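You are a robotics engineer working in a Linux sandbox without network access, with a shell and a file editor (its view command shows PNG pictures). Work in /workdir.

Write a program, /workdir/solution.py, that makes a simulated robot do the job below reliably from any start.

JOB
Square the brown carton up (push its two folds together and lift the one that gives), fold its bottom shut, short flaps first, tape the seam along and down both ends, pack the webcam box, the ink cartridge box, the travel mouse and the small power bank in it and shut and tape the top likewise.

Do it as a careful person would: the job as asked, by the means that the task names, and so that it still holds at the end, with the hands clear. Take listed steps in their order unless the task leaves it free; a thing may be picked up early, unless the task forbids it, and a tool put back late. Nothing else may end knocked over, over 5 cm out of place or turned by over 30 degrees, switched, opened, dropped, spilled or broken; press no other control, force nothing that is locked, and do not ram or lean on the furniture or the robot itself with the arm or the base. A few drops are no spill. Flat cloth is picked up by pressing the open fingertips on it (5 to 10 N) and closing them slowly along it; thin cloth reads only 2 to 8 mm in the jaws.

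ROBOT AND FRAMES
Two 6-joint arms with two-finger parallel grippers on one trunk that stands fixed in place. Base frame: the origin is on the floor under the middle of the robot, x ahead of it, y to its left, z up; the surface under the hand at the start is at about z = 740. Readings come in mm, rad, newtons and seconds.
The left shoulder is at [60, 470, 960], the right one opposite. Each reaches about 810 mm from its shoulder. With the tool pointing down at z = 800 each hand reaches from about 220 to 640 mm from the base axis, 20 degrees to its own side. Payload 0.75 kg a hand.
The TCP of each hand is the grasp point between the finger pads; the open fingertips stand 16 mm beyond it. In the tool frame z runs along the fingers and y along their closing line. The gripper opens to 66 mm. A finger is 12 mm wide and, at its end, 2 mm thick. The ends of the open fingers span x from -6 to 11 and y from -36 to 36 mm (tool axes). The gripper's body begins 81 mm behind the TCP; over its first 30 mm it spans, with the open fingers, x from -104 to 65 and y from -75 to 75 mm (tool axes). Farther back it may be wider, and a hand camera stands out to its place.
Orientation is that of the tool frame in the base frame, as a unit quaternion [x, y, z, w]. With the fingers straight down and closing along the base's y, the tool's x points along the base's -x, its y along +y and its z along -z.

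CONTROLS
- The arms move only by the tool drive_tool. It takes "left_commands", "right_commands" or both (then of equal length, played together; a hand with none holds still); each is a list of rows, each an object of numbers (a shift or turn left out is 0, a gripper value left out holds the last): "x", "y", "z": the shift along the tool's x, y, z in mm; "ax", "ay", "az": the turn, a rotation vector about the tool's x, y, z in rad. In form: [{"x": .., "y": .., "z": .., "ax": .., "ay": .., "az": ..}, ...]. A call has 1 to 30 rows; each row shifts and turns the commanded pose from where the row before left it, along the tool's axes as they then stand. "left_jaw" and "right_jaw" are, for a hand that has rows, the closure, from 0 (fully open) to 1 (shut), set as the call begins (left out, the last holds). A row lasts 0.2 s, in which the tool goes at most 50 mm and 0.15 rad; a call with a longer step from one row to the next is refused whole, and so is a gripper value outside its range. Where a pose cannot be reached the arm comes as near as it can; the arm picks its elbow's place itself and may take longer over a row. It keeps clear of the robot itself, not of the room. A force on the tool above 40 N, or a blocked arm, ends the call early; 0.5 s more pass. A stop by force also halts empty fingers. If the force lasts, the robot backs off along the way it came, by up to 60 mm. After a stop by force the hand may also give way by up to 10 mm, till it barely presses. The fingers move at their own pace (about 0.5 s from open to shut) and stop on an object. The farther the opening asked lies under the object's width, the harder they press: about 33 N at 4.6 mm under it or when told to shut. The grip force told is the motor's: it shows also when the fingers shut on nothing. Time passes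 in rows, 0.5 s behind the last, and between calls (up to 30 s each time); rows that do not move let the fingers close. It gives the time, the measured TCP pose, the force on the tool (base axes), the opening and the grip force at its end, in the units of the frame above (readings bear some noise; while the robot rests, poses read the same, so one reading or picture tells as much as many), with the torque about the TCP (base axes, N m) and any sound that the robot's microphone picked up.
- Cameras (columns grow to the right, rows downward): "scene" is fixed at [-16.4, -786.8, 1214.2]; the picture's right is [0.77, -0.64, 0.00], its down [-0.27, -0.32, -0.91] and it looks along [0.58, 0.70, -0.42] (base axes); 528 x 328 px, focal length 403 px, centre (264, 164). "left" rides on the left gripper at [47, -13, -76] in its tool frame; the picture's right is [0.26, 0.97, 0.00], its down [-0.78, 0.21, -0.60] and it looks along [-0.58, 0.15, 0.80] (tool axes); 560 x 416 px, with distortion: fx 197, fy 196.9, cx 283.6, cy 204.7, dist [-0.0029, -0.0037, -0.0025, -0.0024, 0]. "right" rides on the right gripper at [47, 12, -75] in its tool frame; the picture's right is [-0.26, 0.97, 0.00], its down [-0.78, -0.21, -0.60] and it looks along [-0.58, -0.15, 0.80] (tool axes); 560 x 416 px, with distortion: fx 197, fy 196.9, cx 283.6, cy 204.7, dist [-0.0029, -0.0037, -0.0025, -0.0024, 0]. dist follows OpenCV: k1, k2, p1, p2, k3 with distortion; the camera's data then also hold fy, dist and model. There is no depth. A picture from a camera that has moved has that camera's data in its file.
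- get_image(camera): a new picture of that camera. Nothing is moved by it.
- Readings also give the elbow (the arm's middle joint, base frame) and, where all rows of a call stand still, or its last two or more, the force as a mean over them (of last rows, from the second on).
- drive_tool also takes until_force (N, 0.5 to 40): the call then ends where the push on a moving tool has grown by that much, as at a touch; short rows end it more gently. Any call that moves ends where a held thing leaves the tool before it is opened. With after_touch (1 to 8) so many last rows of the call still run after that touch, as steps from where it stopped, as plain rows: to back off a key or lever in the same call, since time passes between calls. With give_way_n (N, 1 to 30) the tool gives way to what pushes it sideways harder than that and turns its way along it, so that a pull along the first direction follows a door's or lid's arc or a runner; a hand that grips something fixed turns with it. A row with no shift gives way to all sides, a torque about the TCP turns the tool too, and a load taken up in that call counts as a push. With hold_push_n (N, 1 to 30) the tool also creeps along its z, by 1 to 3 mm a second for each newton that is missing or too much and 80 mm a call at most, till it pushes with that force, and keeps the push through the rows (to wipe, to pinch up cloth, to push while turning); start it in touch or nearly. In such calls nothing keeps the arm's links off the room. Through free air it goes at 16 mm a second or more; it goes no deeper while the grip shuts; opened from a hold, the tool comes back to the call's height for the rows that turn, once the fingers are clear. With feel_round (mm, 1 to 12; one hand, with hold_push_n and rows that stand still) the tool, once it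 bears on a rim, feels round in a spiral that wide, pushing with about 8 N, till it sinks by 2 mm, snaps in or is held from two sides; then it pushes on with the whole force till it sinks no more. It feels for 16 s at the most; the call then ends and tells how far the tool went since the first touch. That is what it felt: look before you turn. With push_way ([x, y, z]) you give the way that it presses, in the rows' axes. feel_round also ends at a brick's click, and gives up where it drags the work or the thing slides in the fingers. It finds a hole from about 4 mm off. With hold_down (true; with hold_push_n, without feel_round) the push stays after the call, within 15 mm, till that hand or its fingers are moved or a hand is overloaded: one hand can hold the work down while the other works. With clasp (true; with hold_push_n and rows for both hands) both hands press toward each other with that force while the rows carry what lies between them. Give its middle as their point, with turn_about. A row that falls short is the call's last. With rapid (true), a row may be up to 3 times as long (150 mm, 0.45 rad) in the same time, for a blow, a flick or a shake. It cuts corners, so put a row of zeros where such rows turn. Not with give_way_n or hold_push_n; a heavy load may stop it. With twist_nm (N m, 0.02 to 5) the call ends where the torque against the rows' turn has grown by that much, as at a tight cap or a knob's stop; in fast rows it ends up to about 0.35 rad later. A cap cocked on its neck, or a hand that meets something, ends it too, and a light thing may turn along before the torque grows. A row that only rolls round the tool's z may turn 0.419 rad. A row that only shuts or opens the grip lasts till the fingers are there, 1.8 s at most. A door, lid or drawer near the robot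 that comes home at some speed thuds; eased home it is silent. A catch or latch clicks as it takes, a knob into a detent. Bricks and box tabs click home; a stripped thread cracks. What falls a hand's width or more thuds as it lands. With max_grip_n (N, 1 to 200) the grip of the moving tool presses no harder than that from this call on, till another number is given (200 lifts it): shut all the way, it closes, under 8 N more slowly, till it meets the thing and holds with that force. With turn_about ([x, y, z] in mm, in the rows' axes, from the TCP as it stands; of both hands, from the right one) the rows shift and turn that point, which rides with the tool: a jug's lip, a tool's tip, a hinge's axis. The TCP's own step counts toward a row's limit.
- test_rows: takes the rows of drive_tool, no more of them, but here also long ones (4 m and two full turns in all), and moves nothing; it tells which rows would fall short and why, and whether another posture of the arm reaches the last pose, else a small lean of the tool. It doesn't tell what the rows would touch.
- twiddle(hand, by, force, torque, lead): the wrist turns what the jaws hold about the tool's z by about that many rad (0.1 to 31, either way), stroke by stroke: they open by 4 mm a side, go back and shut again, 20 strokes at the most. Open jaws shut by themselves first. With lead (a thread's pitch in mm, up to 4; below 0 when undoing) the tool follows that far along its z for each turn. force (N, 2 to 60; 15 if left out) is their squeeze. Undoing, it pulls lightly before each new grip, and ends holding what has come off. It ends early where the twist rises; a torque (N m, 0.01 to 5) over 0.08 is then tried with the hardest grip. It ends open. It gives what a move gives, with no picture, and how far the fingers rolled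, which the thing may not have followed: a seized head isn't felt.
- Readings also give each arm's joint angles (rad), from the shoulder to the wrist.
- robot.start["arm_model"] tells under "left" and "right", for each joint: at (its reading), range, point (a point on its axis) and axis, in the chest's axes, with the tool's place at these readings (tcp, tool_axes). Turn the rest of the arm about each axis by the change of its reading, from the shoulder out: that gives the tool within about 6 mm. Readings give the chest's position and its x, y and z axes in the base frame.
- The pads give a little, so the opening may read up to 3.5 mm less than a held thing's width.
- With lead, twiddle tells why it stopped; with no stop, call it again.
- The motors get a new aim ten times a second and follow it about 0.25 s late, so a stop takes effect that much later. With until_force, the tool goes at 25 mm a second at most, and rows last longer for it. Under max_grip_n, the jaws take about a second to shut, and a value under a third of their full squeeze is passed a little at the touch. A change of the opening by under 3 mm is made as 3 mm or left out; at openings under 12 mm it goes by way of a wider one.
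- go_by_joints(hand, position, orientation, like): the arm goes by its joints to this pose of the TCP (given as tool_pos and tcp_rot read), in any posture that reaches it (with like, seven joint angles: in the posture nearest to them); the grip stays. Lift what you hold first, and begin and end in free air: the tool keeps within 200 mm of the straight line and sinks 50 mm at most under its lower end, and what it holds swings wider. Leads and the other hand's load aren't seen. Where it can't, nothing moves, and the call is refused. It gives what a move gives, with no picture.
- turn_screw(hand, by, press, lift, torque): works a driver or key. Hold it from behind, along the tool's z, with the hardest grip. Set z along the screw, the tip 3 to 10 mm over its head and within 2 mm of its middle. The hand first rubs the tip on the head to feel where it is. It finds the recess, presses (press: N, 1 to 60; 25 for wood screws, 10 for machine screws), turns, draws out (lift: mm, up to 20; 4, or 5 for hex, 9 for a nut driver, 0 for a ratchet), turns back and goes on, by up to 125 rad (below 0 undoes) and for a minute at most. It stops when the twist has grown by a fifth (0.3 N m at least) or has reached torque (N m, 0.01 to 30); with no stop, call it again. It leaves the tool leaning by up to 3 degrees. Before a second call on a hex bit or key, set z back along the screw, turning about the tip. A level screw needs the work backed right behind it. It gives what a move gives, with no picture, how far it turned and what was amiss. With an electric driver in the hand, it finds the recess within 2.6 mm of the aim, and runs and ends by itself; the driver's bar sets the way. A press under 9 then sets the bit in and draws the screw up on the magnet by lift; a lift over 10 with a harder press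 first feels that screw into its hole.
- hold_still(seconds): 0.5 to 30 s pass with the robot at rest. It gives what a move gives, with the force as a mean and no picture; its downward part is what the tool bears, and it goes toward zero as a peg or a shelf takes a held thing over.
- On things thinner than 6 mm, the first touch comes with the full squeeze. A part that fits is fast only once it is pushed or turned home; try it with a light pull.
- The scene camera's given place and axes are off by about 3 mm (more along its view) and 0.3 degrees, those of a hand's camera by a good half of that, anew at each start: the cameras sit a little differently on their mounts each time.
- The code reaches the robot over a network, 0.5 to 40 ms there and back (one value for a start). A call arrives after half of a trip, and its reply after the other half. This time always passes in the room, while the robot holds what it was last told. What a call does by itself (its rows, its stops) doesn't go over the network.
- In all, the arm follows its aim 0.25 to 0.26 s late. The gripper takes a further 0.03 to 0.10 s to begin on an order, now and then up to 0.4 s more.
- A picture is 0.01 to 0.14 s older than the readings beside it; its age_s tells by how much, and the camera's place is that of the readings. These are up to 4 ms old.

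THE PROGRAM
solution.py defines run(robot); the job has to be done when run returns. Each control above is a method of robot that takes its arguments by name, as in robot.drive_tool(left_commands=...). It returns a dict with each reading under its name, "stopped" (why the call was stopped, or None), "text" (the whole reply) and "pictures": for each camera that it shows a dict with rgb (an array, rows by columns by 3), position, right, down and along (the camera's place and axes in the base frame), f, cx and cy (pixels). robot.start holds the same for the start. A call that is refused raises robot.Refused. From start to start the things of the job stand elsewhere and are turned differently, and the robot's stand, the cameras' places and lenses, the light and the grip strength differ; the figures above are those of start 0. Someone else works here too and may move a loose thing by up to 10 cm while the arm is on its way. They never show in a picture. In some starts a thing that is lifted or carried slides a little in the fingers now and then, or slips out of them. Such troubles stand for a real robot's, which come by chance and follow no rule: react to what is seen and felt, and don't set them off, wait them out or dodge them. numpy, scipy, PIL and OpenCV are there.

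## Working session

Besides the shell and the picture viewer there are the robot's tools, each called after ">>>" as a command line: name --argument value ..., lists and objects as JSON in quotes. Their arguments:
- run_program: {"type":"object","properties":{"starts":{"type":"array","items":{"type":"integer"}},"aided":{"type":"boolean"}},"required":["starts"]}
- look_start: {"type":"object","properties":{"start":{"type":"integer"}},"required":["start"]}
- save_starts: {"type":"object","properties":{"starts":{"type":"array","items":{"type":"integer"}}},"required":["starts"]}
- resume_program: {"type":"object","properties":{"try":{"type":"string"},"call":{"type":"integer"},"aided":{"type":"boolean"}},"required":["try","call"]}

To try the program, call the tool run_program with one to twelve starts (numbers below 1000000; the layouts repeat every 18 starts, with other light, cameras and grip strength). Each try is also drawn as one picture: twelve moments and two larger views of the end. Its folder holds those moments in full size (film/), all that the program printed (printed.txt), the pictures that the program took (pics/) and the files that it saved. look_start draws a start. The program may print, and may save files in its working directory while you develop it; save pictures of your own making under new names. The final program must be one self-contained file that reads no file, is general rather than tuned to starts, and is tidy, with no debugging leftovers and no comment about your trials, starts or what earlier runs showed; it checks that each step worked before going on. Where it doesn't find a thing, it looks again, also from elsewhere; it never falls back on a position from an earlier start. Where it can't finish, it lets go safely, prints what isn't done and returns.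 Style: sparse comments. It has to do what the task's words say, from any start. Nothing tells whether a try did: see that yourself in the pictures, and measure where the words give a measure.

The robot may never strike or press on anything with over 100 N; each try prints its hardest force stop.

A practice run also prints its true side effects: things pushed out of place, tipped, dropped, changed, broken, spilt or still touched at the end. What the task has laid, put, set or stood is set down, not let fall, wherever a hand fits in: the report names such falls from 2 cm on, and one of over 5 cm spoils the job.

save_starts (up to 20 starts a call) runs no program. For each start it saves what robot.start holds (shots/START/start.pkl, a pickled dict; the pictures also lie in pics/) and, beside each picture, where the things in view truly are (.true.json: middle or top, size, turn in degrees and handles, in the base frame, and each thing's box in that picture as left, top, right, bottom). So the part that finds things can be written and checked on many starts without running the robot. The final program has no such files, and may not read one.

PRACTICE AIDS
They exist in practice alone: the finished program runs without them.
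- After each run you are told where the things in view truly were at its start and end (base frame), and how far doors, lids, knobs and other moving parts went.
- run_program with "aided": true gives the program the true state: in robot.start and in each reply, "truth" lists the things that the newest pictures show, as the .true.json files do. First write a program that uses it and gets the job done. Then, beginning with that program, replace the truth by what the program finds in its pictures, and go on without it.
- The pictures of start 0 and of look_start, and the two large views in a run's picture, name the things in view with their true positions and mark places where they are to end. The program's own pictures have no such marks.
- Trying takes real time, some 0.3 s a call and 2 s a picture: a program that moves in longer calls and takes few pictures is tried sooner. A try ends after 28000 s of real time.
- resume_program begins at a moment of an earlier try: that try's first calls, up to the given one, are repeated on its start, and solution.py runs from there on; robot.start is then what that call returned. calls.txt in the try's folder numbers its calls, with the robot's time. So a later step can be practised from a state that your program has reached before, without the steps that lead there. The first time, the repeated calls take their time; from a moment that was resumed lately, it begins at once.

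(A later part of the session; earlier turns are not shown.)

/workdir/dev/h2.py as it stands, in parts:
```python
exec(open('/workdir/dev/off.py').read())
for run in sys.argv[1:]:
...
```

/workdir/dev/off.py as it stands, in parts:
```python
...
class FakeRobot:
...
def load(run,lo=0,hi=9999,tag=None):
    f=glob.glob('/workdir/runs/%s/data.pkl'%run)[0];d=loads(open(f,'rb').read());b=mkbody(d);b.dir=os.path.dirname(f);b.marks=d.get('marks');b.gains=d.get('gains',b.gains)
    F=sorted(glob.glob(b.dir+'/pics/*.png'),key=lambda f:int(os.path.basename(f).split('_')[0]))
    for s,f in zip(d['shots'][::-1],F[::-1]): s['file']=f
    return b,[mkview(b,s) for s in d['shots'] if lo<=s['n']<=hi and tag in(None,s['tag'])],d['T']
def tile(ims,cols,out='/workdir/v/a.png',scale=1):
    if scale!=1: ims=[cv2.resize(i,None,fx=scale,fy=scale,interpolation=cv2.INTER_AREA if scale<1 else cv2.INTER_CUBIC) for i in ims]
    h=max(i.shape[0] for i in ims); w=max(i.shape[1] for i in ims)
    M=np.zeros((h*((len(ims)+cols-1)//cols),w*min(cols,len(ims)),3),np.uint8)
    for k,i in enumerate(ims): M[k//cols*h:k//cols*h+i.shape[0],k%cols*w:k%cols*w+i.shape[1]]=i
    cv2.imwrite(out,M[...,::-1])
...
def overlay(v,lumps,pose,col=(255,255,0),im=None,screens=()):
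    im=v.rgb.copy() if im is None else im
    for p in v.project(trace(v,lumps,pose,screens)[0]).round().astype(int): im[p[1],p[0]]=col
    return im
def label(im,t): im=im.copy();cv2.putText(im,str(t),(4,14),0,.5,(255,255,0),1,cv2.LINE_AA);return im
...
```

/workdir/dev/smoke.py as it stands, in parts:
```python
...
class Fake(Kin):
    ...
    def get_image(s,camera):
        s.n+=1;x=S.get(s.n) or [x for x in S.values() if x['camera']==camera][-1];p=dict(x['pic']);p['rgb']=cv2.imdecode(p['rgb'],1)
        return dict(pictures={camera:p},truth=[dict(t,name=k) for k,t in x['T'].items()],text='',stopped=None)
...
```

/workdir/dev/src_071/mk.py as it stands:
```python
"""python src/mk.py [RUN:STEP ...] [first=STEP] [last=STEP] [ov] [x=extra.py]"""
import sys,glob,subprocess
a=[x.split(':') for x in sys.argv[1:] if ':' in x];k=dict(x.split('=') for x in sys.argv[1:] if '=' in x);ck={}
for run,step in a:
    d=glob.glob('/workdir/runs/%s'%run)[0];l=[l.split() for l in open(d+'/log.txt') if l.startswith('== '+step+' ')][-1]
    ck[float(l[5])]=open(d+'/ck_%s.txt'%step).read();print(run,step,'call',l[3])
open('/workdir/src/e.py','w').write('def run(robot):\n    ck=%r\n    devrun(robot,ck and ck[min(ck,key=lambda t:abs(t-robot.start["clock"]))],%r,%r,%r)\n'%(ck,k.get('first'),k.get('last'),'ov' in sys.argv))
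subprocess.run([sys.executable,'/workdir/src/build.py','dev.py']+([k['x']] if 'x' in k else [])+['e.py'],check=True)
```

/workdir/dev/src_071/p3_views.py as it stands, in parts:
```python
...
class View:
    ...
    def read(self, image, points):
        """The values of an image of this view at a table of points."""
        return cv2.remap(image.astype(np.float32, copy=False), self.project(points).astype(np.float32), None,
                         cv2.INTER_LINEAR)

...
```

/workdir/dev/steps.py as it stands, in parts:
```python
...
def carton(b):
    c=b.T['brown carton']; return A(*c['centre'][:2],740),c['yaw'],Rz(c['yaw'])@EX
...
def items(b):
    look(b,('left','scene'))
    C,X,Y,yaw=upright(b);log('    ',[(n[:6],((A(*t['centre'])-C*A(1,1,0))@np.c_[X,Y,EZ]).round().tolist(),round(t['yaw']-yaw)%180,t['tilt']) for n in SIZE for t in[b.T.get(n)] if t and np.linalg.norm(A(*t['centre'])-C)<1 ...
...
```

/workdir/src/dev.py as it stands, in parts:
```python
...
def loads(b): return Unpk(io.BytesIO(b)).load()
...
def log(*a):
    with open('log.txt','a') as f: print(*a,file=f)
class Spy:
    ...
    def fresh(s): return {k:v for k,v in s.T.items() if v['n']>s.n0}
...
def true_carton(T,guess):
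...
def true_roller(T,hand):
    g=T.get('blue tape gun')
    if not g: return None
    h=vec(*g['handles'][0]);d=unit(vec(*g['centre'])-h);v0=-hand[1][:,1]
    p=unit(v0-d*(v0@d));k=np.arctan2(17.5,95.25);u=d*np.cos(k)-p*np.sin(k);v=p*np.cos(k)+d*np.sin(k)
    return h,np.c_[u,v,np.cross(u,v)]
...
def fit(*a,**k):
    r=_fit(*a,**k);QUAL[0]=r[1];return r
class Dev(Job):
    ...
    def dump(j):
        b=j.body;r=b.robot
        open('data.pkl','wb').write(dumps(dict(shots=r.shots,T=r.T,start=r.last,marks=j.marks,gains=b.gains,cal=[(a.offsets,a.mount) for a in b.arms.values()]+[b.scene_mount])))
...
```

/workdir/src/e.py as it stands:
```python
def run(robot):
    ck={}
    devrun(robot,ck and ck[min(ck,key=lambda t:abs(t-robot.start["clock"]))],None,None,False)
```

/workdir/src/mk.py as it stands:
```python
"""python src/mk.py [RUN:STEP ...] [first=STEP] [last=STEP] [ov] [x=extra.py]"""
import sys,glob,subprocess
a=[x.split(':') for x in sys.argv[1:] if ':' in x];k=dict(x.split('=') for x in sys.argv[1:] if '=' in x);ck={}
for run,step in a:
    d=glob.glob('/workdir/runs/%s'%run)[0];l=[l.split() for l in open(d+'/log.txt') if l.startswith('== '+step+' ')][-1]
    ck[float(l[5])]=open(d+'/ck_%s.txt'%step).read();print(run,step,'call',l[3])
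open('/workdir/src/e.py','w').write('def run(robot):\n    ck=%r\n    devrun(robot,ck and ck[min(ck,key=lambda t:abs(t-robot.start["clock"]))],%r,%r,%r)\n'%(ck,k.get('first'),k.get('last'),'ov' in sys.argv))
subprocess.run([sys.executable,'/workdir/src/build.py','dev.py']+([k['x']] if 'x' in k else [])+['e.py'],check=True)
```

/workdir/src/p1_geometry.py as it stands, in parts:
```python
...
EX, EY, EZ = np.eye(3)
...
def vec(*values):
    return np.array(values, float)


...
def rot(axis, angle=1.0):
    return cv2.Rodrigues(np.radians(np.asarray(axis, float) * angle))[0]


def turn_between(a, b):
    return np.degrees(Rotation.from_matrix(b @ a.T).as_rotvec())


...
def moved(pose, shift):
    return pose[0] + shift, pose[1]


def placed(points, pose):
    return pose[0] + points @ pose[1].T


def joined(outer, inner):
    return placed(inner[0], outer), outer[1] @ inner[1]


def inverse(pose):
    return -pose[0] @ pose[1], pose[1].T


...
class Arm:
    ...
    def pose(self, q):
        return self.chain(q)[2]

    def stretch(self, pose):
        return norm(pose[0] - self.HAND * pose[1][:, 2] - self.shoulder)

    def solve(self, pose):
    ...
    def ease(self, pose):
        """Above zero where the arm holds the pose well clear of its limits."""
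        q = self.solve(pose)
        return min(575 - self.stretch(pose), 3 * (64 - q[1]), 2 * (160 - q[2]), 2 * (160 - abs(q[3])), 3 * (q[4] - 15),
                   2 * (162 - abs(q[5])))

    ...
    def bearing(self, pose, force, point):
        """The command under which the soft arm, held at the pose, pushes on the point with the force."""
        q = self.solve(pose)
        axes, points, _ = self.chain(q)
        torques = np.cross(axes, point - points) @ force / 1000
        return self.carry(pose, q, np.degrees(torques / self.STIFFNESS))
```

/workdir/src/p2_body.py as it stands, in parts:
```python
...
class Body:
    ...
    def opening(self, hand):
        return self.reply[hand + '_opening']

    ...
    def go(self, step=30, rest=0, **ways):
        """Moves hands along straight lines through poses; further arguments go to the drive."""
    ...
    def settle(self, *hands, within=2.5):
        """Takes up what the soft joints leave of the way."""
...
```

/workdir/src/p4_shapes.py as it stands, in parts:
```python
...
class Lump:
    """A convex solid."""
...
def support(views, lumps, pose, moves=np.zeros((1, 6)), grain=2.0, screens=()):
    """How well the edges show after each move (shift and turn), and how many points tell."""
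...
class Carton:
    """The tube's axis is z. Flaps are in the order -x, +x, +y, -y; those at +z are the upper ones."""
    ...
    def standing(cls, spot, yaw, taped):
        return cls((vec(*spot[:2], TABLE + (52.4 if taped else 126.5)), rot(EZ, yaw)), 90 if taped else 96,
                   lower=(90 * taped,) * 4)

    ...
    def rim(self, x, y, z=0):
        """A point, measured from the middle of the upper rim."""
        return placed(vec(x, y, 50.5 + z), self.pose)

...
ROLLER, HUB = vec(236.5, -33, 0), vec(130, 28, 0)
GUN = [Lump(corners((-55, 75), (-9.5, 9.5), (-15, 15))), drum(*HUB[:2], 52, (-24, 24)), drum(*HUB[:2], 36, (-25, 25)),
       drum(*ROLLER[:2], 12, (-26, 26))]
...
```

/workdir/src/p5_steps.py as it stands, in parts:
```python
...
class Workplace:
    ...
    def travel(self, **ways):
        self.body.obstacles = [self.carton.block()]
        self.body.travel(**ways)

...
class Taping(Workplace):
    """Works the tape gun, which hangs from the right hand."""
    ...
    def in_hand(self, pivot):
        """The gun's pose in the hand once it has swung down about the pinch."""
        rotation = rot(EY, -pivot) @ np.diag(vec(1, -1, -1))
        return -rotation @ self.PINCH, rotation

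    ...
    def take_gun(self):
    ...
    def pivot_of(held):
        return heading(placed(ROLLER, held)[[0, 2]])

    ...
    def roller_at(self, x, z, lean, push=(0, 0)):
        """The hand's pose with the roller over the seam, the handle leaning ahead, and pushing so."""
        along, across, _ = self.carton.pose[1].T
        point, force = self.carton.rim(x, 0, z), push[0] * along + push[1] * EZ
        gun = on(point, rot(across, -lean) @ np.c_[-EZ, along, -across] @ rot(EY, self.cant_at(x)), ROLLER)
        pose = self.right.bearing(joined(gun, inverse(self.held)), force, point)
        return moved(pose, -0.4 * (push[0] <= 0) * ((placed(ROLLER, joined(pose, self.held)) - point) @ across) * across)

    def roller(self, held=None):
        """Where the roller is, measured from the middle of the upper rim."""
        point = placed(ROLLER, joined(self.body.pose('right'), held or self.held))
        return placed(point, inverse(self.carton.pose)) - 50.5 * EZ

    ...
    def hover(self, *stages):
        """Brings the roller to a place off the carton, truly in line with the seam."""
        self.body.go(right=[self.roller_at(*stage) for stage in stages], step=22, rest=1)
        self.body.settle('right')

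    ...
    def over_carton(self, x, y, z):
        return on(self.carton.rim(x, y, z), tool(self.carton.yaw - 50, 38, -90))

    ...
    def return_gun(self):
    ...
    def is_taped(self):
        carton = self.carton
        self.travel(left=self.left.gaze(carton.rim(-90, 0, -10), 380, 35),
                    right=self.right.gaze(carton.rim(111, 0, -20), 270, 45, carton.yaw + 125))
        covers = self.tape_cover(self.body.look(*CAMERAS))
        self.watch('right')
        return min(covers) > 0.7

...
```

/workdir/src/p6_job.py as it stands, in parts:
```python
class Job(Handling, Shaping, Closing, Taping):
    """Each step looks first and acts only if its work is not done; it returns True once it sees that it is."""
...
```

View /workdir/v/a.png

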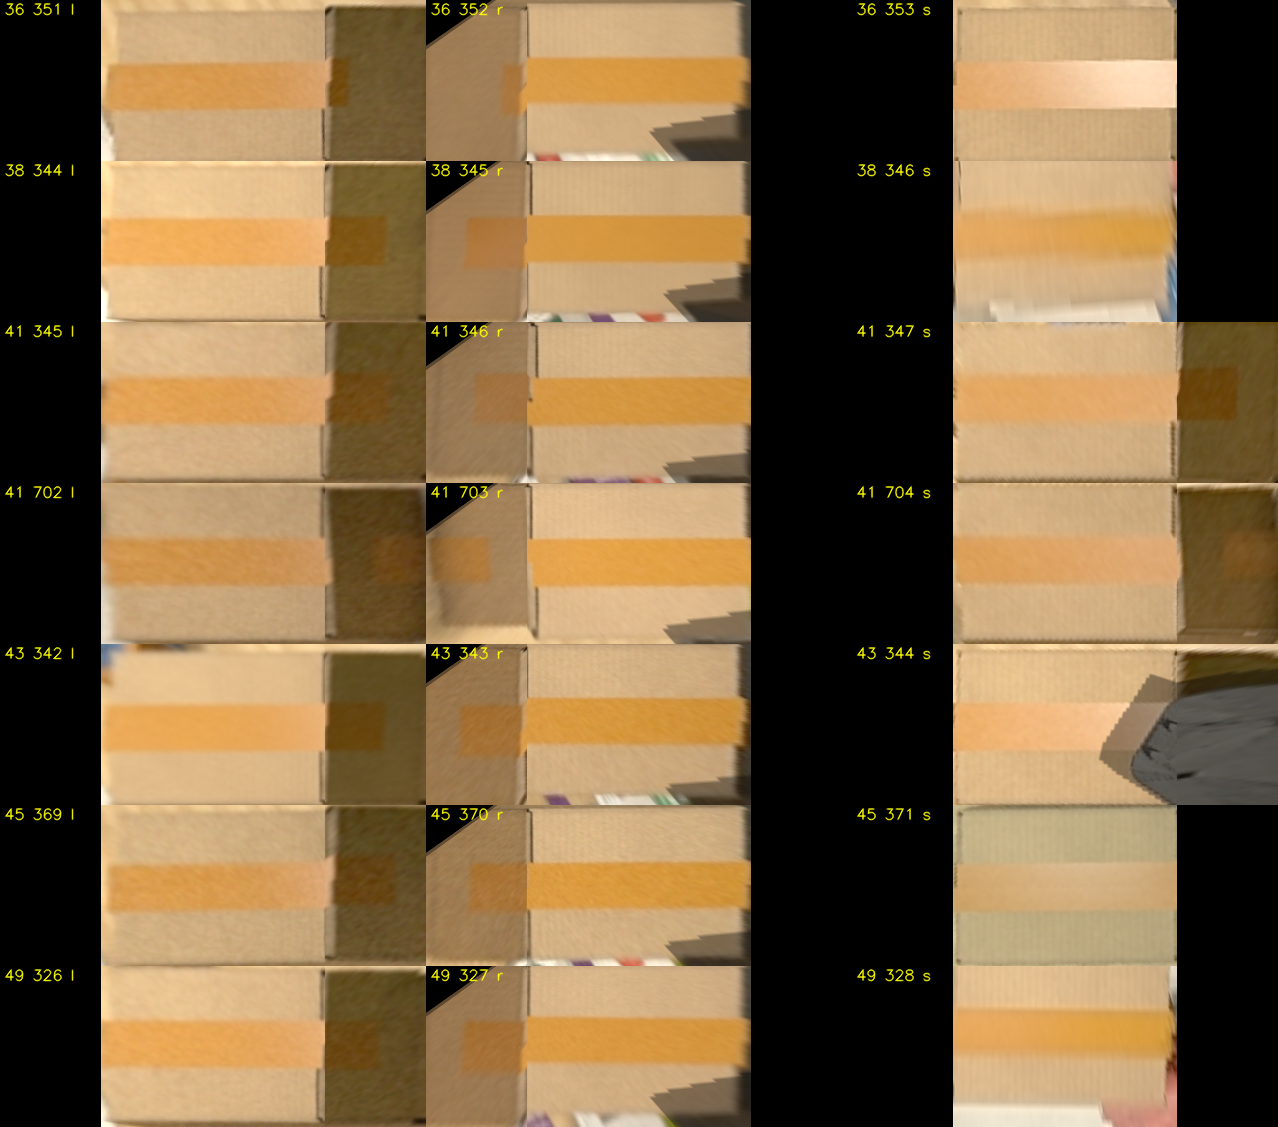

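```bash
cd /workdir; export OMP_NUM_THREADS=1 OPENBLAS_NUM_THREADS=1; cat > dev/i1.py <<'E'
exec(open('/workdir/dev/off.py').read())
b,V,T=load('075_start43',0,0);j=Job(FakeRobot(b.reply))
for taped in (False,True):
  for piv in (35,50):
    j.held=j.in_hand(piv)
    for x,y,yaw in ((375,-60,-30),(400,-60,-30),(375,-60,-40),(375,-100,-30)):
        j.carton=Carton.standing((x,y),yaw,taped);o=[]
        for lean in (0,-15,-30,-45):
            ps=[j.roller_at(146,-45,lean),j.roller_at(124,-45,lean,(-10,0)),j.roller_at(140,20,lean)]
            p=min(ps,key=j.right.ease);o.append('%d: e%.0f s%.0f q%s'%(lean,j.right.ease(p),j.right.stretch(p),j.right.solve(p)[[1,3,4,5]].round().astype(int).tolist()))
        print(int(taped),piv,x,y,yaw,' | '.join(o).replace(', ',','))
E
python dev/i1.py
```

```text
0 35 375 -60 -30 0: e56 s519 q[13,37,50,-47] | -15: e23 s552 q[24,48,63,-44] | -30: e-5 s580 q[38,56,75,-37] | -45: e-29 s604 q[57,64,85,-23]
0 35 400 -60 -30 0: e37 s538 q[18,37,53,-47] | -15: e3 s572 q[31,47,67,-42] | -30: e-28 s603 q[50,55,81,-29] | -45: e-53 s628 q[62,64,87,-20]
0 35 375 -60 -40 0: e46 s442 q[5,38,30,-35] | -15: e68 s507 q[13,46,52,-42] | -30: e49 s526 q[22,58,62,-42] | -45: e33 s542 q[33,67,71,-39]
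0 35 375 -100 -30 0: e69 s506 q[10,41,52,-53] | -15: e32 s543 q[22,50,66,-49] | -30: e1 s574 q[36,58,77,-41] | -45: e-25 s600 q[54,65,87,-28]
0 50 375 -60 -30 0: e9 s566 q[22,21,71,-33] | -15: e-24 s599 q[39,35,88,-29] | -30: e-54 s629 q[53,48,98,-21] | -45: e-78 s653 q[60,59,101,-18]
0 50 400 -60 -30 0: e-9 s584 q[28,21,75,-32] | -15: e-44 s619 q[48,35,94,-25] | -30: e-76 s651 q[54,48,98,-22] | -45: e-102 s677 q[61,59,101,-19]
0 50 375 -60 -40 0: e39 s536 q[13,15,63,-23] | -15: e18 s557 q[21,32,73,-28] | -30: e-1 s576 q[33,45,82,-28] | -45: e-17 s592 q[46,57,91,-23]
0 50 375 -100 -30 0: e23 s552 q[17,24,70,-38] | -15: e-14 s589 q[33,37,86,-35] | -30: e-47 s622 q[53,49,101,-23] | -45: e-74 s649 q[60,60,104,-20]
1 35 375 -60 -30 0: e51 s440 q[15,61,32,-66] | -15: e57 s518 q[25,54,55,-57] | -30: e21 s554 q[38,61,67,-50] | -45: e-11 s586 q[54,66,78,-39]
1 35 400 -60 -30 0: e58 s460 q[19,59,34,-65] | -15: e35 s540 q[30,53,57,-54] | -30: e-3 s578 q[45,59,70,-45] | -45: e-36 s611 q[69,64,84,-26]
1 35 375 -60 -40 0: e18 s408 q[9,59,21,-58] | -15: e68 s434 q[17,69,38,-62] | -30: e78 s497 q[25,65,56,-55] | -45: e53 s522 q[37,72,67,-51]
1 35 375 -100 -30 0: e62 s424 q[12,64,36,-73] | -15: e66 s509 q[23,56,58,-62] | -30: e27 s548 q[36,61,70,-53] | -45: e-7 s582 q[52,67,81,-42]
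1 50 375 -60 -30 0: e50 s525 q[19,24,56,-39] | -15: e11 s564 q[32,37,72,-40] | -30: e-26 s601 q[52,47,89,-31] | -45: e-59 s634 q[67,58,98,-23]
1 50 400 -60 -30 0: e31 s544 q[24,24,60,-40] | -15: e-10 s585 q[40,36,77,-37] | -30: e-49 s624 q[60,47,94,-27] | -45: e-83 s658 q[67,58,98,-24]
1 50 375 -60 -40 0: e68 s454 q[13,23,38,-24] | -15: e56 s519 q[20,36,61,-37] | -30: e30 s545 q[32,48,72,-39] | -45: e4 s571 q[46,58,83,-36]
1 50 375 -100 -30 0: e65 s510 q[16,27,57,-45] | -15: e22 s553 q[29,39,73,-45] | -30: e-18 s593 q[48,48,89,-37] | -45: e-54 s629 q[67,58,101,-25]
```

```bash
cd /workdir; export OMP_NUM_THREADS=1 OPENBLAS_NUM_THREADS=1; cat > src/x1.py <<'E'
def xseal(j):
    b=j.body;j.take_gun()
    def tru(adopt=False):
        b.robot.get_image(camera='scene');b.robot.get_image(camera='left');T=b.robot.fresh();h=b.pose('right');g=true_roller(T,h);c=true_carton(T,j.carton) or j.carton
        if not g: return 'no truth'
        if adopt: j.held=joined(inverse(h),g);j.carton=replace(j.carton,pose=(c.pose[0],rot(EZ,c.yaw)))
        X,Y,_=c.pose[1].T;u=g[1][:,0]
        return 'true %s lean %.0f side %.0f piv %.0f op %.1f ff %.0f model %s'%((placed(placed(ROLLER,g),inverse(c.pose))-50.5*EZ).round(),np.degrees(np.arctan2(u@X,-u[2])),np.degrees(np.arcsin(u@Y)),j.pivot_of(joined(inverse(h),g)),b.opening('right'),b.reply['right_finger_force'],j.roller().round())
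    def do(poses,step=12,rest=1):
        b.heard='';b.go(right=poses,step=step,rest=rest);return b.heard.replace('heard: ','') or '-'
    j.held=j.in_hand(40)
    j.travel(right=j.roller_at(120,60,4));log(tru(True))
    for lean in (-8,-28):
        j.hover((146,32,lean),(148,10,lean))
        for force in (4,6,8,12):
            j.hover((146,-22,lean));tru(True);j.hover((144,-22,lean))
            h1=do(j.roller_at(124,-22,lean,(-force,0)),rest=2);t=tru()
            h2=do([j.roller_at(146,-22,lean),j.roller_at(146,75,0)],25)
            log(b.robot.n,'far',lean,force,h1,h2,t)
    j.hover((146,32,-20),(146,-33,-20));tru(True);j.hover((144,-33,-20))
    h1=do(j.roller_at(124,-33,-20,(-12,0)),rest=2);log('dab',h1,tru());log(do(j.roller_at(140,-33,-20)))
    b.heard='';j.hover((138,5,-10),(124,30,-1),(100,30,-1));log('round',b.heard,tru(True))
    log('top',do(j.roller_at(90,12,-1,(0,-15))),tru(),do(j.roller_at(25,12,-1,(0,-15))))
    for z in range(40,111,10):
        h=do(j.roller_at(35,z,-1))
        if h!='-': log('rise',z,h,tru());break
    for y,f in ((0,2),(0,4),(0,6),(0,8),(10,15),(15,15),(20,15),(28,15)):
        Y=j.carton.pose[1][:,1]*-y
        b.go(right=moved(j.roller_at(60,30,-1),Y),rest=1);b.settle('right')
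        h1=do(moved(j.roller_at(60,12,-1,(0,-f)),Y),rest=2);t=tru();h2=do(j.roller_at(60,110,-1),25)
        log(b.robot.n,'top',y,f,h1,h2,t)
    above = moved(b.pose('left'), 45 * EZ)
    b.go(left=[above, moved(above, 130 * j.carton.pose[1][:, 1]), j.over_carton(-60, 130, 110)])
    j.hover((40,32,-1));tru(True);do([j.roller_at(40,12,0,(0,-15)),j.roller_at(-100,12,0,(0,-15))]);log(tru())
    j.hover((-112, 36, 0), (-134, 32, 30), (-146, 24, 60))
    b.go(left=[j.over_carton(0, 60, 50), j.over_carton(0, 3, 20)], left_jaw=1, rest=1);b.settle('left')
    b.go(left=j.left.bearing(j.over_carton(0, 3, 0), -15 * EZ, j.carton.rim(0, 3)), step=8, rest=1)
    for lean in (70,55,40):
        for force in (6,9,13):
          try:
            j.hover((-146,20,lean),(-146,-24,lean));tru(True);j.hover((-142,-24,lean))
            h1=do(j.roller_at(-124,-24,lean,(force,0)),rest=2);t=tru()
            h2=do([j.roller_at(-150,-24,lean),j.roller_at(-160,80,40)],25)
            log(b.robot.n,'near',lean,force,h1,h2,t)
          except Setback as e: log(lean,force,e)
    j.return_gun();j.is_taped();raise StopIteration
Dev.seal=xseal
E
sed -i 's/if l.startswith(.== .+step+. .)\]\[-1\]/if l.startswith("== "+step+" ")][0]/' src/mk.py; python src/mk.py 075_start43:seal2 x=x1.py
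```

```text
075_start43 seal2 call 620
```

>>> resume_program --try "075_start43" --call 620 --aided true

```text
start 43: the program ran to its end; ended at 1123 s after 276 calls; force stops 0; side effects: none; picture: runs/077_start43/film.png
truly, at the start (base frame, mm): brown carton middle [470.0, -44.0, 742.0], turned -96.0 degrees; webcam box middle [548.0, 160.0, 765.0], turned -37.0 degrees; brown carton inside top [425.0, -39.0, 818.0], turned -96.0 degrees; ink cartridge box middle [430.0, 163.0, 764.0], turned -134.0 degrees; travel mouse middle [310.0, 121.0, 756.0], turned -16.0 degrees; small power bank middle [394.0, 287.0, 751.0], turned 59.0 degrees; brown carton front bottom flap middle [381.0, -35.0, 742.0], turned to 0.0 degrees (shut 90.0, open 0.0); brown carton left bottom flap middle [389.0, 0.0, 748.0], turned to 0.0 degrees (shut 90.0, open 0.0); brown carton back bottom flap middle [366.0, -184.0, 751.0], turned to 0.0 degrees (shut 90.0, open 0.0); brown carton left wall middle [473.0, -9.0, 748.0], turned to 2.0 degrees (shut 90.0, open 0.0); brown carton back wall middle [454.0, -193.0, 751.0], turned to 178.0 degrees (shut 90.0, open 0.0); brown carton left top flap middle [558.0, -18.0, 748.0], turned to 0.0 degrees (shut 90.0, open 0.0); brown carton front top flap middle [558.0, -53.0, 742.0], turned to 0.0 degrees (shut 90.0, open 0.0); brown carton back top flap middle [542.0, -203.0, 751.0], turned to 0.0 degrees (shut 90.0, open 0.0); folded red t-shirt middle [470.0, 670.0, 771.0], turned -89.0 degrees
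truly, at the end (base frame, mm): brown carton middle [413.0, 51.0, 792.0], turned -30.0 degrees; brown carton left top flap middle [312.0, 21.0, 839.0], turned to 90.2 degrees (shut 90.0, open 0.0); brown carton back top flap middle [357.0, -50.0, 843.0], turned to 89.6 degrees (shut 90.0, open 0.0); brown carton left wall middle [279.0, 40.0, 792.0], turned to 89.0 degrees (shut 90.0, open 0.0); brown carton back wall middle [338.0, -83.0, 792.0], turned to 91.0 degrees (shut 90.0, open 0.0); brown carton front top flap middle [394.0, 18.0, 843.0], turned to 90.3 degrees (shut 90.0, open 0.0); brown carton right top flap middle [439.0, -54.0, 839.0], turned to 90.0 degrees (shut 90.0, open 0.0); brown carton right wall middle [472.0, -72.0, 792.0], turned to 89.0 degrees (shut 90.0, open 0.0)
truly, parts that move: brown carton front bottom flap turns from 90 (shut) to 0 (open) degrees: 0 at the start, -2.3 to 90.4 on the way, 90 at the end; brown carton left bottom flap turns from 90 (shut) to 0 (open) degrees: 0 at the start, 0 to 150.2 on the way, 89.7 at the end; brown carton back bottom flap turns from 90 (shut) to 0 (open) degrees: 0 at the start, -10.4 to 90.4 on the way, 90 at the end; brown carton left wall turns from 90 (shut) to 0 (open) degrees: 2 at the start, 2 to 135 on the way, 89 at the end; brown carton back wall turns from 90 (shut) to 0 (open) degrees: 178 at the start, 45 to 178 on the way, 91 at the end; brown carton left top flap turns from 90 (shut) to 0 (open) degrees: 0 at the start, 0 to 151.3 on the way, 90.2 at the end; brown carton front top flap turns from 90 (shut) to 0 (open) degrees: 0 at the start, -1.7 to 90.4 on the way, 90.3 at the end; brown carton back top flap turns from 90 (shut) to 0 (open) degrees: 0 at the start, -12.6 to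 90.3 on the way, 89.6 at the end
```

```bash
cd /workdir; cat runs/077*/log.txt | grep -v '!!' | sed 's/  */ /g'
```

```text
 624 831s gun at [ 432.7 -404.6] -7 true [432.0, -404.0, 769.0]
true [113. -44. 70.] lean 3 side -10 piv 30 op 21.6 ff 25 model [113. -44. 70.]
653 far -8 4 rip - true [126. -2. -34.] lean -7 side -1 piv 31 op 22.3 ff 25 model [116. -4. -31.]
664 far -8 6 - - true [126. 2. -37.] lean -6 side -1 piv 31 op 23.1 ff 25 model [108. 3. -30.]
675 far -8 8 rip - true [126. 5. -34.] lean -4 side -1 piv 31 op 24.4 ff 25 model [ 97. 5. -23.]
685 far -8 12 rip - true [127. -2. -41.] lean 0 side -3 piv 31 op 27.3 ff 25 model [ 73. 7. -21.]
697 far -28 4 rip snap true [125. -6. -35.] lean -28 side -2 piv 34 op 22.3 ff 25 model [119. -3. -29.]
706 far -28 6 rip rip, snap true [127. -1. -40.] lean -26 side -1 piv 36 op 23.5 ff 25 model [108. 1. -25.]
716 far -28 8 rip snap true [125. -3. -44.] lean -24 side -2 piv 38 op 24.4 ff 25 model [102. 1. -24.]
727 far -28 12 rip snap true [126. -2. -52.] lean -22 side -4 piv 41 op 26.9 ff 25 model [ 87. 8. -21.]
dab rip, snap, rip true [127. -6. -58.] lean -15 side -3 piv 50 op 25.8 ff 25 model [ 93. 2. -38.]
-
round true [104. 11. 27.] lean -0 side 6 piv 53 op 21.8 ff 25 model [104. 11. 27.]
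top snap, rip true [95. -7. 12.] lean -0 side 0 piv 52 op 21.8 ff 25 model [99. -1. 11.] rip
rise 90 snap true [ 26. -5. 106.] lean -1 side 1 piv 51 op 21.8 ff 25 model [ 33. 4. 105.]
762 top 0 2 - - true [ 50. -12. 13.] lean -3 side -1 piv 51 op 21.8 ff 25 model [58. -1. 11.]
767 top 0 4 - - true [54. -9. 12.] lean -2 side -0 piv 51 op 21.8 ff 25 model [61. 0. 11.]
772 top 0 6 - - true [ 53. -13. 13.] lean -3 side -1 piv 50 op 21.8 ff 25 model [62. -1. 11.]
777 top 0 8 - - true [ 57. -15. 12.] lean -2 side -1 piv 50 op 21.8 ff 25 model [63. -3. 11.]
782 top 10 15 - - true [ 58. -29. 12.] lean -1 side -3 piv 49 op 21.8 ff 25 model [ 66. -12. 10.]
787 top 15 15 - - true [ 56. -39. 13.] lean -2 side -4 piv 48 op 21.8 ff 25 model [ 67. -17. 10.]
792 top 20 15 - - true [ 57. -38. 12.] lean -2 side -2 piv 49 op 21.8 ff 25 model [ 67. -21. 13.]
798 top 28 15 - - true [ 57. -47. 12.] lean -2 side -2 piv 49 op 21.8 ff 26 model [ 67. -28. 12.]
true [-87. -4. 11.] lean 3 side -0 piv 47 op 21.8 ff 25 model [-86. 6. 11.]
70 6 a pose was out of reach
70 9 a pose was out of reach
70 13 a pose was out of reach
828 near 55 6 snap, rip snap true [-124. -3. -30.] lean 51 side -0 piv 46 op 23.3 ff 25 model [-109. 3. -13.]
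838 near 55 9 rip snap true [-127. -19. -38.] lean 55 side -3 piv 41 op 25.4 ff 24 model [-112. -1. -26.]
849 near 55 13 rip snap true [-127. -22. -32.] lean 50 side -4 piv 37 op 28.8 ff 25 model [-101. -0. -8.]
860 near 40 6 - - true [-124. 6. -24.] lean 39 side 3 piv 40 op 24.6 ff 26 model [-113. -1. -16.]
872 near 40 9 rip, snap - true [-127. -1. -33.] lean 39 side 1 piv 38 op 25.8 ff 25 model [-109. 3. -20.]
881 near 40 13 rip, snap - true [-129. -17. -29.] lean 35 side -3 piv 33 op 29.8 ff 25 model [-87. 2. -2.]
 892 1120s tape [1]
end call 896 clock 1123.2 real 556
```

```bash
cd /workdir; export OMP_NUM_THREADS=1 OPENBLAS_NUM_THREADS=1
cat > dev/i2.py <<'E'
exec(open('/workdir/dev/off.py').read())
D=[]
for run in '075_start36 075_start38 075_start41 075_start43 075_start45 075_start49 077_start43'.split():
    b,V,T=load(run);M=b.marks
    for v in V:
        if v.camera=='right' and 19<v.openings['right']<30 and 'blue tape gun' in v.T:
            s=[s for s in loads(open(b.dir+'/data.pkl','rb').read())['shots'] if s['n']==v.n][0];b.reply=s['reply'];h=b.pose('right');g=true_roller(v.T,h)
            D.append((run[-2:],v,h,g));t=joined(inverse(h),g);print(run,v.n,v.openings['right'],placed(ROLLER,t).round(),'piv %.0f'%Taping.pivot_of(t))
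pickle.dump(D,open('/workdir/v/inhand.pkl','wb'))
tile([label(overlay(v,GUN,g),r+' %d'%v.n) for r,v,h,g in D[::max(1,len(D)//6)][:6]],3,scale=0.8)
E
python dev/i2.py
```

```text
075_start36 670 24.1 [168.   1. 108.] piv 33
075_start36 759 24.5 [168.  -2. 106.] piv 32
075_start36 847 24.8 [167.  -4. 110.] piv 33
075_start36 937 24.8 [166.  -5. 113.] piv 34
075_start36 1030 24.5 [173.  -4.  97.] piv 29
075_start38 614 23.9 [163.   2. 121.] piv 37
075_start38 704 24.1 [163.  -1. 124.] piv 37
075_start38 789 23.6 [167.   6. 117.] piv 35
075_start38 876 24.3 [170.  -4. 113.] piv 33
075_start38 974 24.1 [162.  -1. 126.] piv 38
075_start41 685 28.0 [171.  97.  71.] piv 23
075_start43 650 25.0 [172.  -4. 101.] piv 30
075_start43 736 25.2 [173.  -6. 105.] piv 31
075_start43 849 21.8 [168.  38. 115.] piv 34
075_start45 645 24.0 [146.   0. 140.] piv 44
075_start45 734 24.6 [154.  -5. 130.] piv 40
075_start45 824 24.6 [164.  -8. 114.] piv 35
075_start45 926 24.0 [153.  -2. 133.] piv 41
075_start45 1016 24.0 [162.   1. 118.] piv 36
075_start49 606 23.8 [137.   7. 150.] piv 48
075_start49 692 23.4 [144.  12. 144.] piv 45
075_start49 775 23.8 [154.   7. 130.] piv 40
075_start49 857 24.1 [154.   2. 131.] piv 41
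075_start49 946 23.8 [155.   4. 130.] piv 40
```

View /workdir/v/a.png

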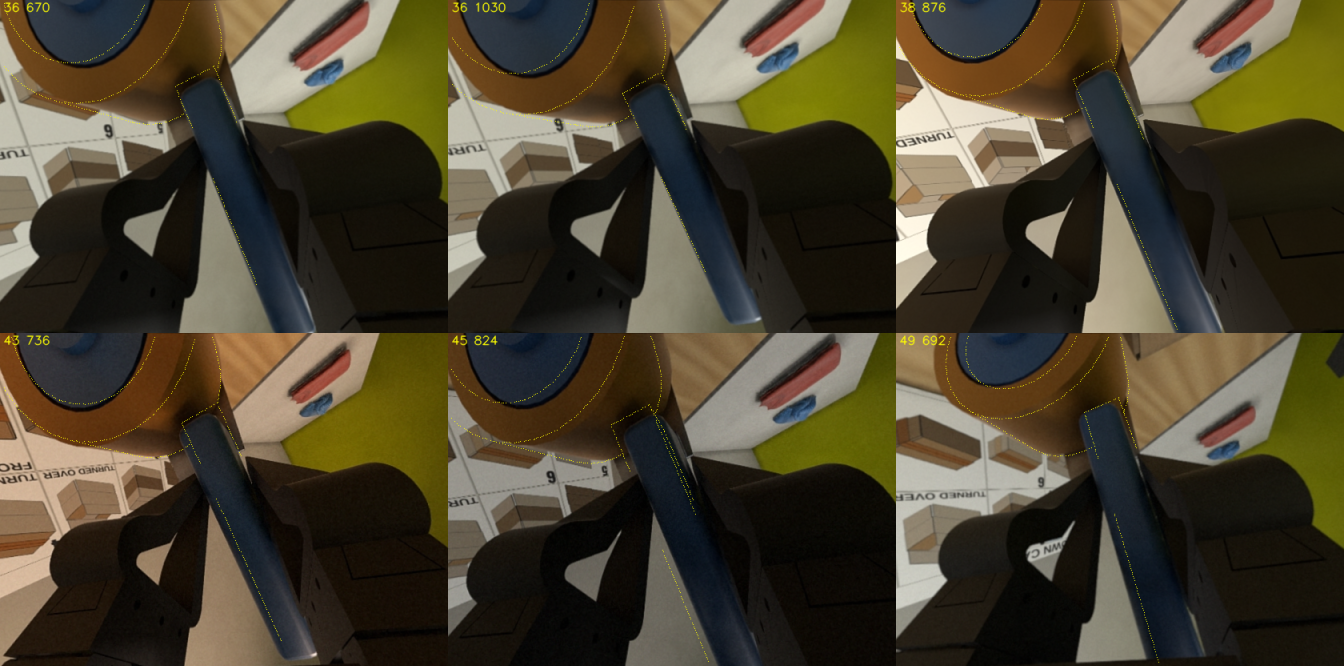

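```bash
cd /workdir; export OMP_NUM_THREADS=1 OPENBLAS_NUM_THREADS=1; cat > dev/i3.py <<'E'
exec(open('/workdir/dev/off.py').read())
D=pickle.load(open('/workdir/v/inhand.pkl','rb'));j=Taping.__new__(Taping);ims=[]
C=vec(90,10,0)
for r,v,h,g in D:
    t0=time.process_time()
    gs=[joined(h,joined((np.zeros(3),rot(EX,a)),j.in_hand(p))) for p in range(20,58,4) for a in (0,)]
    gs=[joined(gg,(j.PINCH-rot(EZ,a)@j.PINCH,rot(EZ,a))) for gg in gs for a in (0,-5,-10,10,20)]
    gun=max(gs,key=lambda p:support([v],GUN,p,grain=4)[0][0])
    shape=[Lump(l.points-C) for l in GUN];gun=placed(C,gun),gun[1]
    for share in (1,0.6,0.3):
        gun,q=fit([v],shape,gun,share*np.kron(np.eye(2),gun[1].T)*vec(8,4,7,4,5,4)[:,None])
    gun=placed(-C,gun),gun[1]
    e=(placed(ROLLER,gun)-placed(ROLLER,g))@g[1];t=joined(inverse(h),gun)
    print(r,v.n,'q %.2f'%q,'err',e.round(),'rot',(turn_between(g[1],gun[1])@g[1]).round(),'pinch',inverse(t)[0].round(),'cpu %.1f'%(time.process_time()-t0))
    ims.append(label(overlay(v,GUN,gun),r+' %d'%v.n))
tile(ims[::4][:6],3,scale=0.8)
E
python dev/i3.py
```

```text
36 670 q 0.77 err [  4.   2. -10.] rot [-0.  1. -0.] pinch [36.  1.  1.] cpu 0.5
36 759 q 0.51 err [  9.  23. -37.] rot [7. 6. 4.] pinch [33. -2.  8.] cpu 0.4
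36 847 q 0.61 err [ 0. -7. 30.] rot [ -4. -13.  -4.] pinch [35. -2. 13.] cpu 0.5
36 937 q 0.61 err [ 9.  7. -8.] rot [-0. -3.  0.] pinch [31. -4. 13.] cpu 0.4
36 1030 q 0.74 err [ 1. -5. 12.] rot [-3. -6. -2.] pinch [39.  2.  4.] cpu 0.5
38 614 q 0.72 err [ 5.  6. -5.] rot [-0. -0.  1.] pinch [31. -2.  3.] cpu 0.4
38 704 q 0.77 err [ 6.  6. -4.] rot [-0. -0.  1.] pinch [29. -3.  2.] cpu 0.4
38 789 q 0.77 err [ 4.  7. -6.] rot [2. 0. 1.] pinch [32. -2.  1.] cpu 0.4
38 876 q 0.61 err [ 0.  4. -1.] rot [-0. -1.  0.] pinch [35. -2.  3.] cpu 0.4
38 974 q 0.54 err [-3. -4.  6.] rot [ 5. -9. -2.] pinch [36. -3. 19.] cpu 0.4
41 685 q 0.37 err [ -55.   27. -142.] rot [-19.  47.  15.] pinch [ 34.  -1. -10.] cpu 0.4
43 650 q 0.64 err [  2.  12. -16.] rot [-3.  6.  3.] pinch [39.  2. -7.] cpu 0.4
43 736 q 0.70 err [3. 6. 0.] rot [-3. -1.  0.] pinch [35. -2.  3.] cpu 0.4
43 849 q 0.64 err [ 5.  2. -6.] rot [ 2.  0. -0.] pinch [27. -2. -2.] cpu 0.4
45 645 q 0.72 err [ 2. -1. -6.] rot [-1.  1.  0.] pinch [35. -0. -4.] cpu 0.4
45 734 q 0.62 err [2. 0. 4.] rot [-5. -3. -0.] pinch [35. -2.  1.] cpu 0.4
45 824 q 0.63 err [ 6.  3. -4.] rot [-1. -2.  0.] pinch [33. -5.  8.] cpu 0.4
45 926 q 0.63 err [ 9.  5. -8.] rot [ 1. -3.  0.] pinch [28. -5. 11.] cpu 0.4
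45 1016 q 0.56 err [  5.   5. -29.] rot [-2.  8.  2.] pinch [33.  2. -4.] cpu 0.5
49 606 q 0.76 err [1. 3. 4.] rot [-2. -0. -0.] pinch [36. -1. -5.] cpu 0.5
49 692 q 0.74 err [-1.  0.  9.] rot [-2. -1. -1.] pinch [37.  0. -5.] cpu 0.4
49 775 q 0.74 err [5. 7. 1.] rot [ 1. -2.  0.] pinch [33. -3.  5.] cpu 0.4
49 857 q 0.66 err [ 8. 13. -7.] rot [1. 0. 2.] pinch [30. -5.  6.] cpu 0.4
49 946 q 0.44 err [-17.  -2.   4.] rot [ 2. -6. -2.] pinch [54. -4. 18.] cpu 0.4
```

View /workdir/v/a.png

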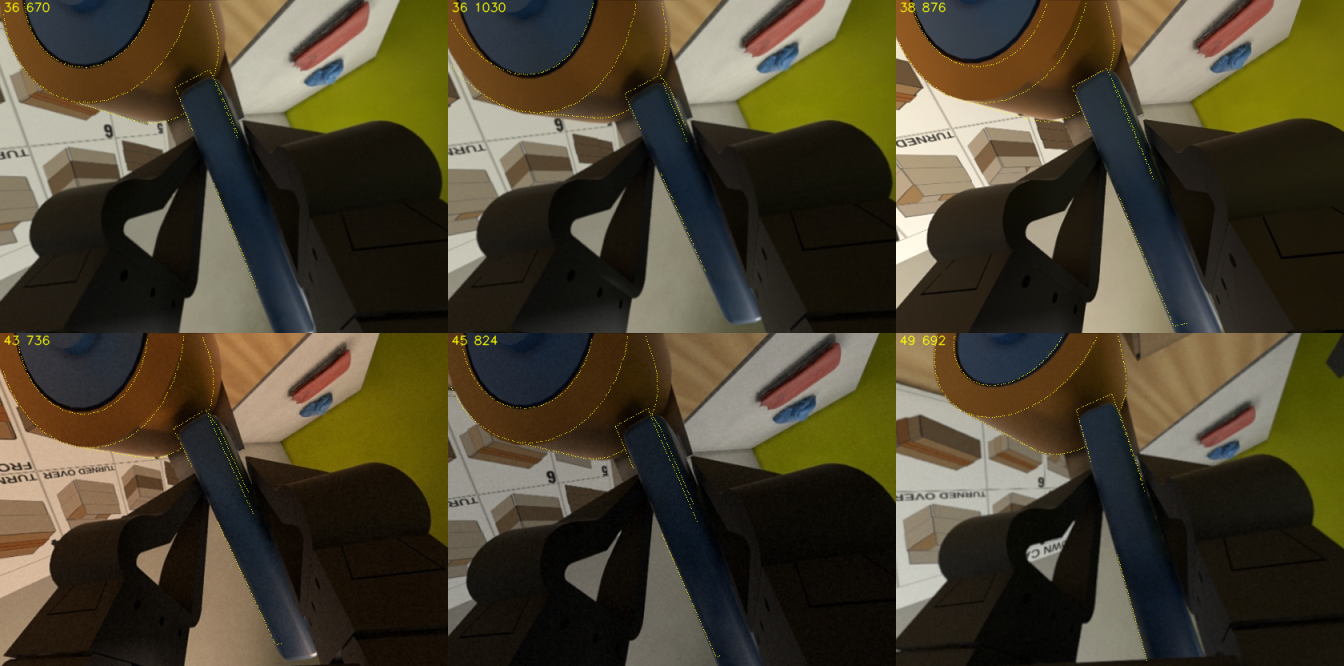

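```bash
cd /workdir; export OMP_NUM_THREADS=1 OPENBLAS_NUM_THREADS=1; cat > dev/i4.py <<'E'
exec(open('/workdir/dev/off.py').read())
D=[]
for run in '075_start36 075_start38 075_start41 075_start43 075_start45 075_start49'.split():
    b,V,T=load(run);S={s['n']:s for s in loads(open(b.dir+'/data.pkl','rb').read())['shots']};G={}
    for v in V:
        if 19<v.openings['right']<30 and 'blue tape gun' in v.T: G.setdefault(v.n0,[]).append(v)
    k=0
    for n0,W in G.items():
        W=list({v.camera:v for v in W}.values());v=W[-1];b.reply=S[v.n]['reply'];h=b.pose('right');g=true_roller(v.T,h)
        m=min(b.marks,key=lambda m:abs(m['n']-v.n));c=true_carton(v.T,m['carton']) or m['carton']
        if len(W)<3:
            k+=1
            if k>15: continue
        for w in W: w.T=None
        D.append((run[-2:],W,h,g,c))
pickle.dump(D,open('/workdir/v/inhand.pkl','wb'));print(len(D))
E
python dev/i4.py; cat > dev/i5.py <<'E'
exec(open('/workdir/dev/off.py').read())
D=pickle.load(open('/workdir/v/inhand.pkl','rb'))
P0=vec(34,0,-1);SHAPE=[Lump(l.points-P0) for l in GUN]
def see(W,h,c,lam,slip=5,pry=0):
    R=lambda p:h[1]@rot(EY,-p)@np.diag(vec(1,-1,-1))
    piv=max(range(24,57,4),key=lambda p:support(W,SHAPE,(h[0],R(p)),grain=6)[0][0]);x=vec(0,0,0,0);gun=h[0],R(piv)
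    scr=[Lump(placed(l.points,joined(inverse(gun),c.pose))) for l in c.shape()]
    for grain,span in ((4,1),(2.5,.5),(1.2,.25)):
        F=np.array([np.r_[gun[1][:,0]*slip,0,0,0],np.r_[gun[1][:,2]*slip,0,0,0],np.r_[0,0,0,gun[1][:,1]*7],np.r_[0,0,0,gun[1][:,2]*pry]])
        X=np.random.default_rng(0).uniform(-1,1,(1500 if pry else 700,4))*span
        sc=support(W,SHAPE,gun,X@F,grain,scr)[0];i=(sc-lam*((X+x)[:,:2]**2).sum(1)).argmax();x+=X[i];m=X[i]@F;gun=gun[0]+m[:3],rot(m[3:])@gun[1]
    return (placed(-P0,gun),gun[1]),sc[i],x
for cams,lam,slip in (('ls',0.03,5),('ls',0.1,5),('ls',0,0),('lsr',0.03,5),('lsr',0.1,5),('lsr',0,0),('r',0.1,5),('r',0,0)):
    E=[]
    for r,W,h,g,c in D:
        op=W[0].openings['right']
        if ('r' in cams)!=(len(W)==3) or op>27: continue
        if 'r' not in cams and op>22.4: continue
        gun,q,x=see([v for v in W if v.camera[0] in cams],h,c,lam,slip,9*(op>22.4))
        E.append(np.r_[(placed(ROLLER,gun)-placed(ROLLER,g))@g[1],q,int(r)])
    E=np.array(E);print(cams,lam,slip,len(E),'mean',E[:,:3].mean(0),'sd',E[:,:3].std(0),'max',np.abs(E[:,:3]).max(0),'q %.2f min %.2f'%(E[:,3].mean(),E[:,3].min()),'lat by run',[(E[E[:,4]==r,2].mean().round(),E[E[:,4]==r,2].std().round()) for r in np.unique(E[:,4])].__repr__().replace('np.float64',''))
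E
time python dev/i5.py
```

```text
114
ls 0.03 5 86 mean [0.9 0.8 2.7] sd [4.1 3.2 5. ] max [15.6 13.9 16.6] q 0.46 min 0.15 lat by run [((-3.0), (4.0)), ((3.0), (4.0)), ((4.0), (6.0)), ((1.0), (3.0)), ((6.0), (4.0)), ((5.0), (3.0))]
ls 0.1 5 86 mean [1.3 0.8 3.6] sd [4.6 3.2 5.4] max [15.4 13.9 17.4] q 0.44 min 0.13 lat by run [((-3.0), (4.0)), ((4.0), (4.0)), ((6.0), (7.0)), ((1.0), (4.0)), ((8.0), (3.0)), ((5.0), (2.0))]
ls 0 0 86 mean [1.5 0.8 4.1] sd [5.3 3.2 6.2] max [16.  13.8 19.4] q 0.38 min 0.14 lat by run [((-3.0), (4.0)), ((4.0), (5.0)), ((5.0), (8.0)), ((2.0), (5.0)), ((10.0), (4.0)), ((6.0), (3.0))]
lsr 0.03 5 23 mean [0.9 0.3 1.2] sd [1.4 3.3 6.2] max [ 2.9  8.1 13.7] q 0.58 min 0.48 lat by run [((-2.0), (8.0)), ((2.0), (3.0)), ((-2.0), (1.0)), ((3.0), (9.0)), ((3.0), (1.0))]
lsr 0.1 5 23 mean [ 1.5 -0.   0.6] sd [1.8 8.1 5.8] max [ 5.3 34.3 13.3] q 0.55 min 0.31 lat by run [((-3.0), (8.0)), ((2.0), (3.0)), ((-2.0), (1.0)), ((1.0), (7.0)), ((4.0), (2.0))]
lsr 0 0 23 mean [ 2.6 -0.6 -1.5] sd [ 3.2 11.3  7.6] max [ 8.4 39.  19.3] q 0.47 min 0.27 lat by run [((-6.0), (10.0)), ((2.0), (4.0)), ((1.0), (4.0)), ((-7.0), (7.0)), ((3.0), (3.0))]
r 0.1 5 23 mean [0.4 0.7 6.2] sd [ 6.6  4.6 22.3] max [29.3 13.9 93.5] q 0.61 min 0.50 lat by run [((-13.0), (4.0)), ((0.0), (1.0)), ((9.0), (10.0)), ((5.0), (11.0)), ((31.0), (33.0))]
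r 0 0 23 mean [-0.4 -3.9  9.1] sd [ 6.9 15.4 27.5] max [23.4 49.2 73.5] q 0.46 min 0.26 lat by run [((-20.0), (8.0)), ((1.0), (2.0)), ((20.0), (12.0)), ((10.0), (27.0)), ((38.0), (29.0))]
real	0m44.403s
user	0m43.527s
sys	0m1.739s
```

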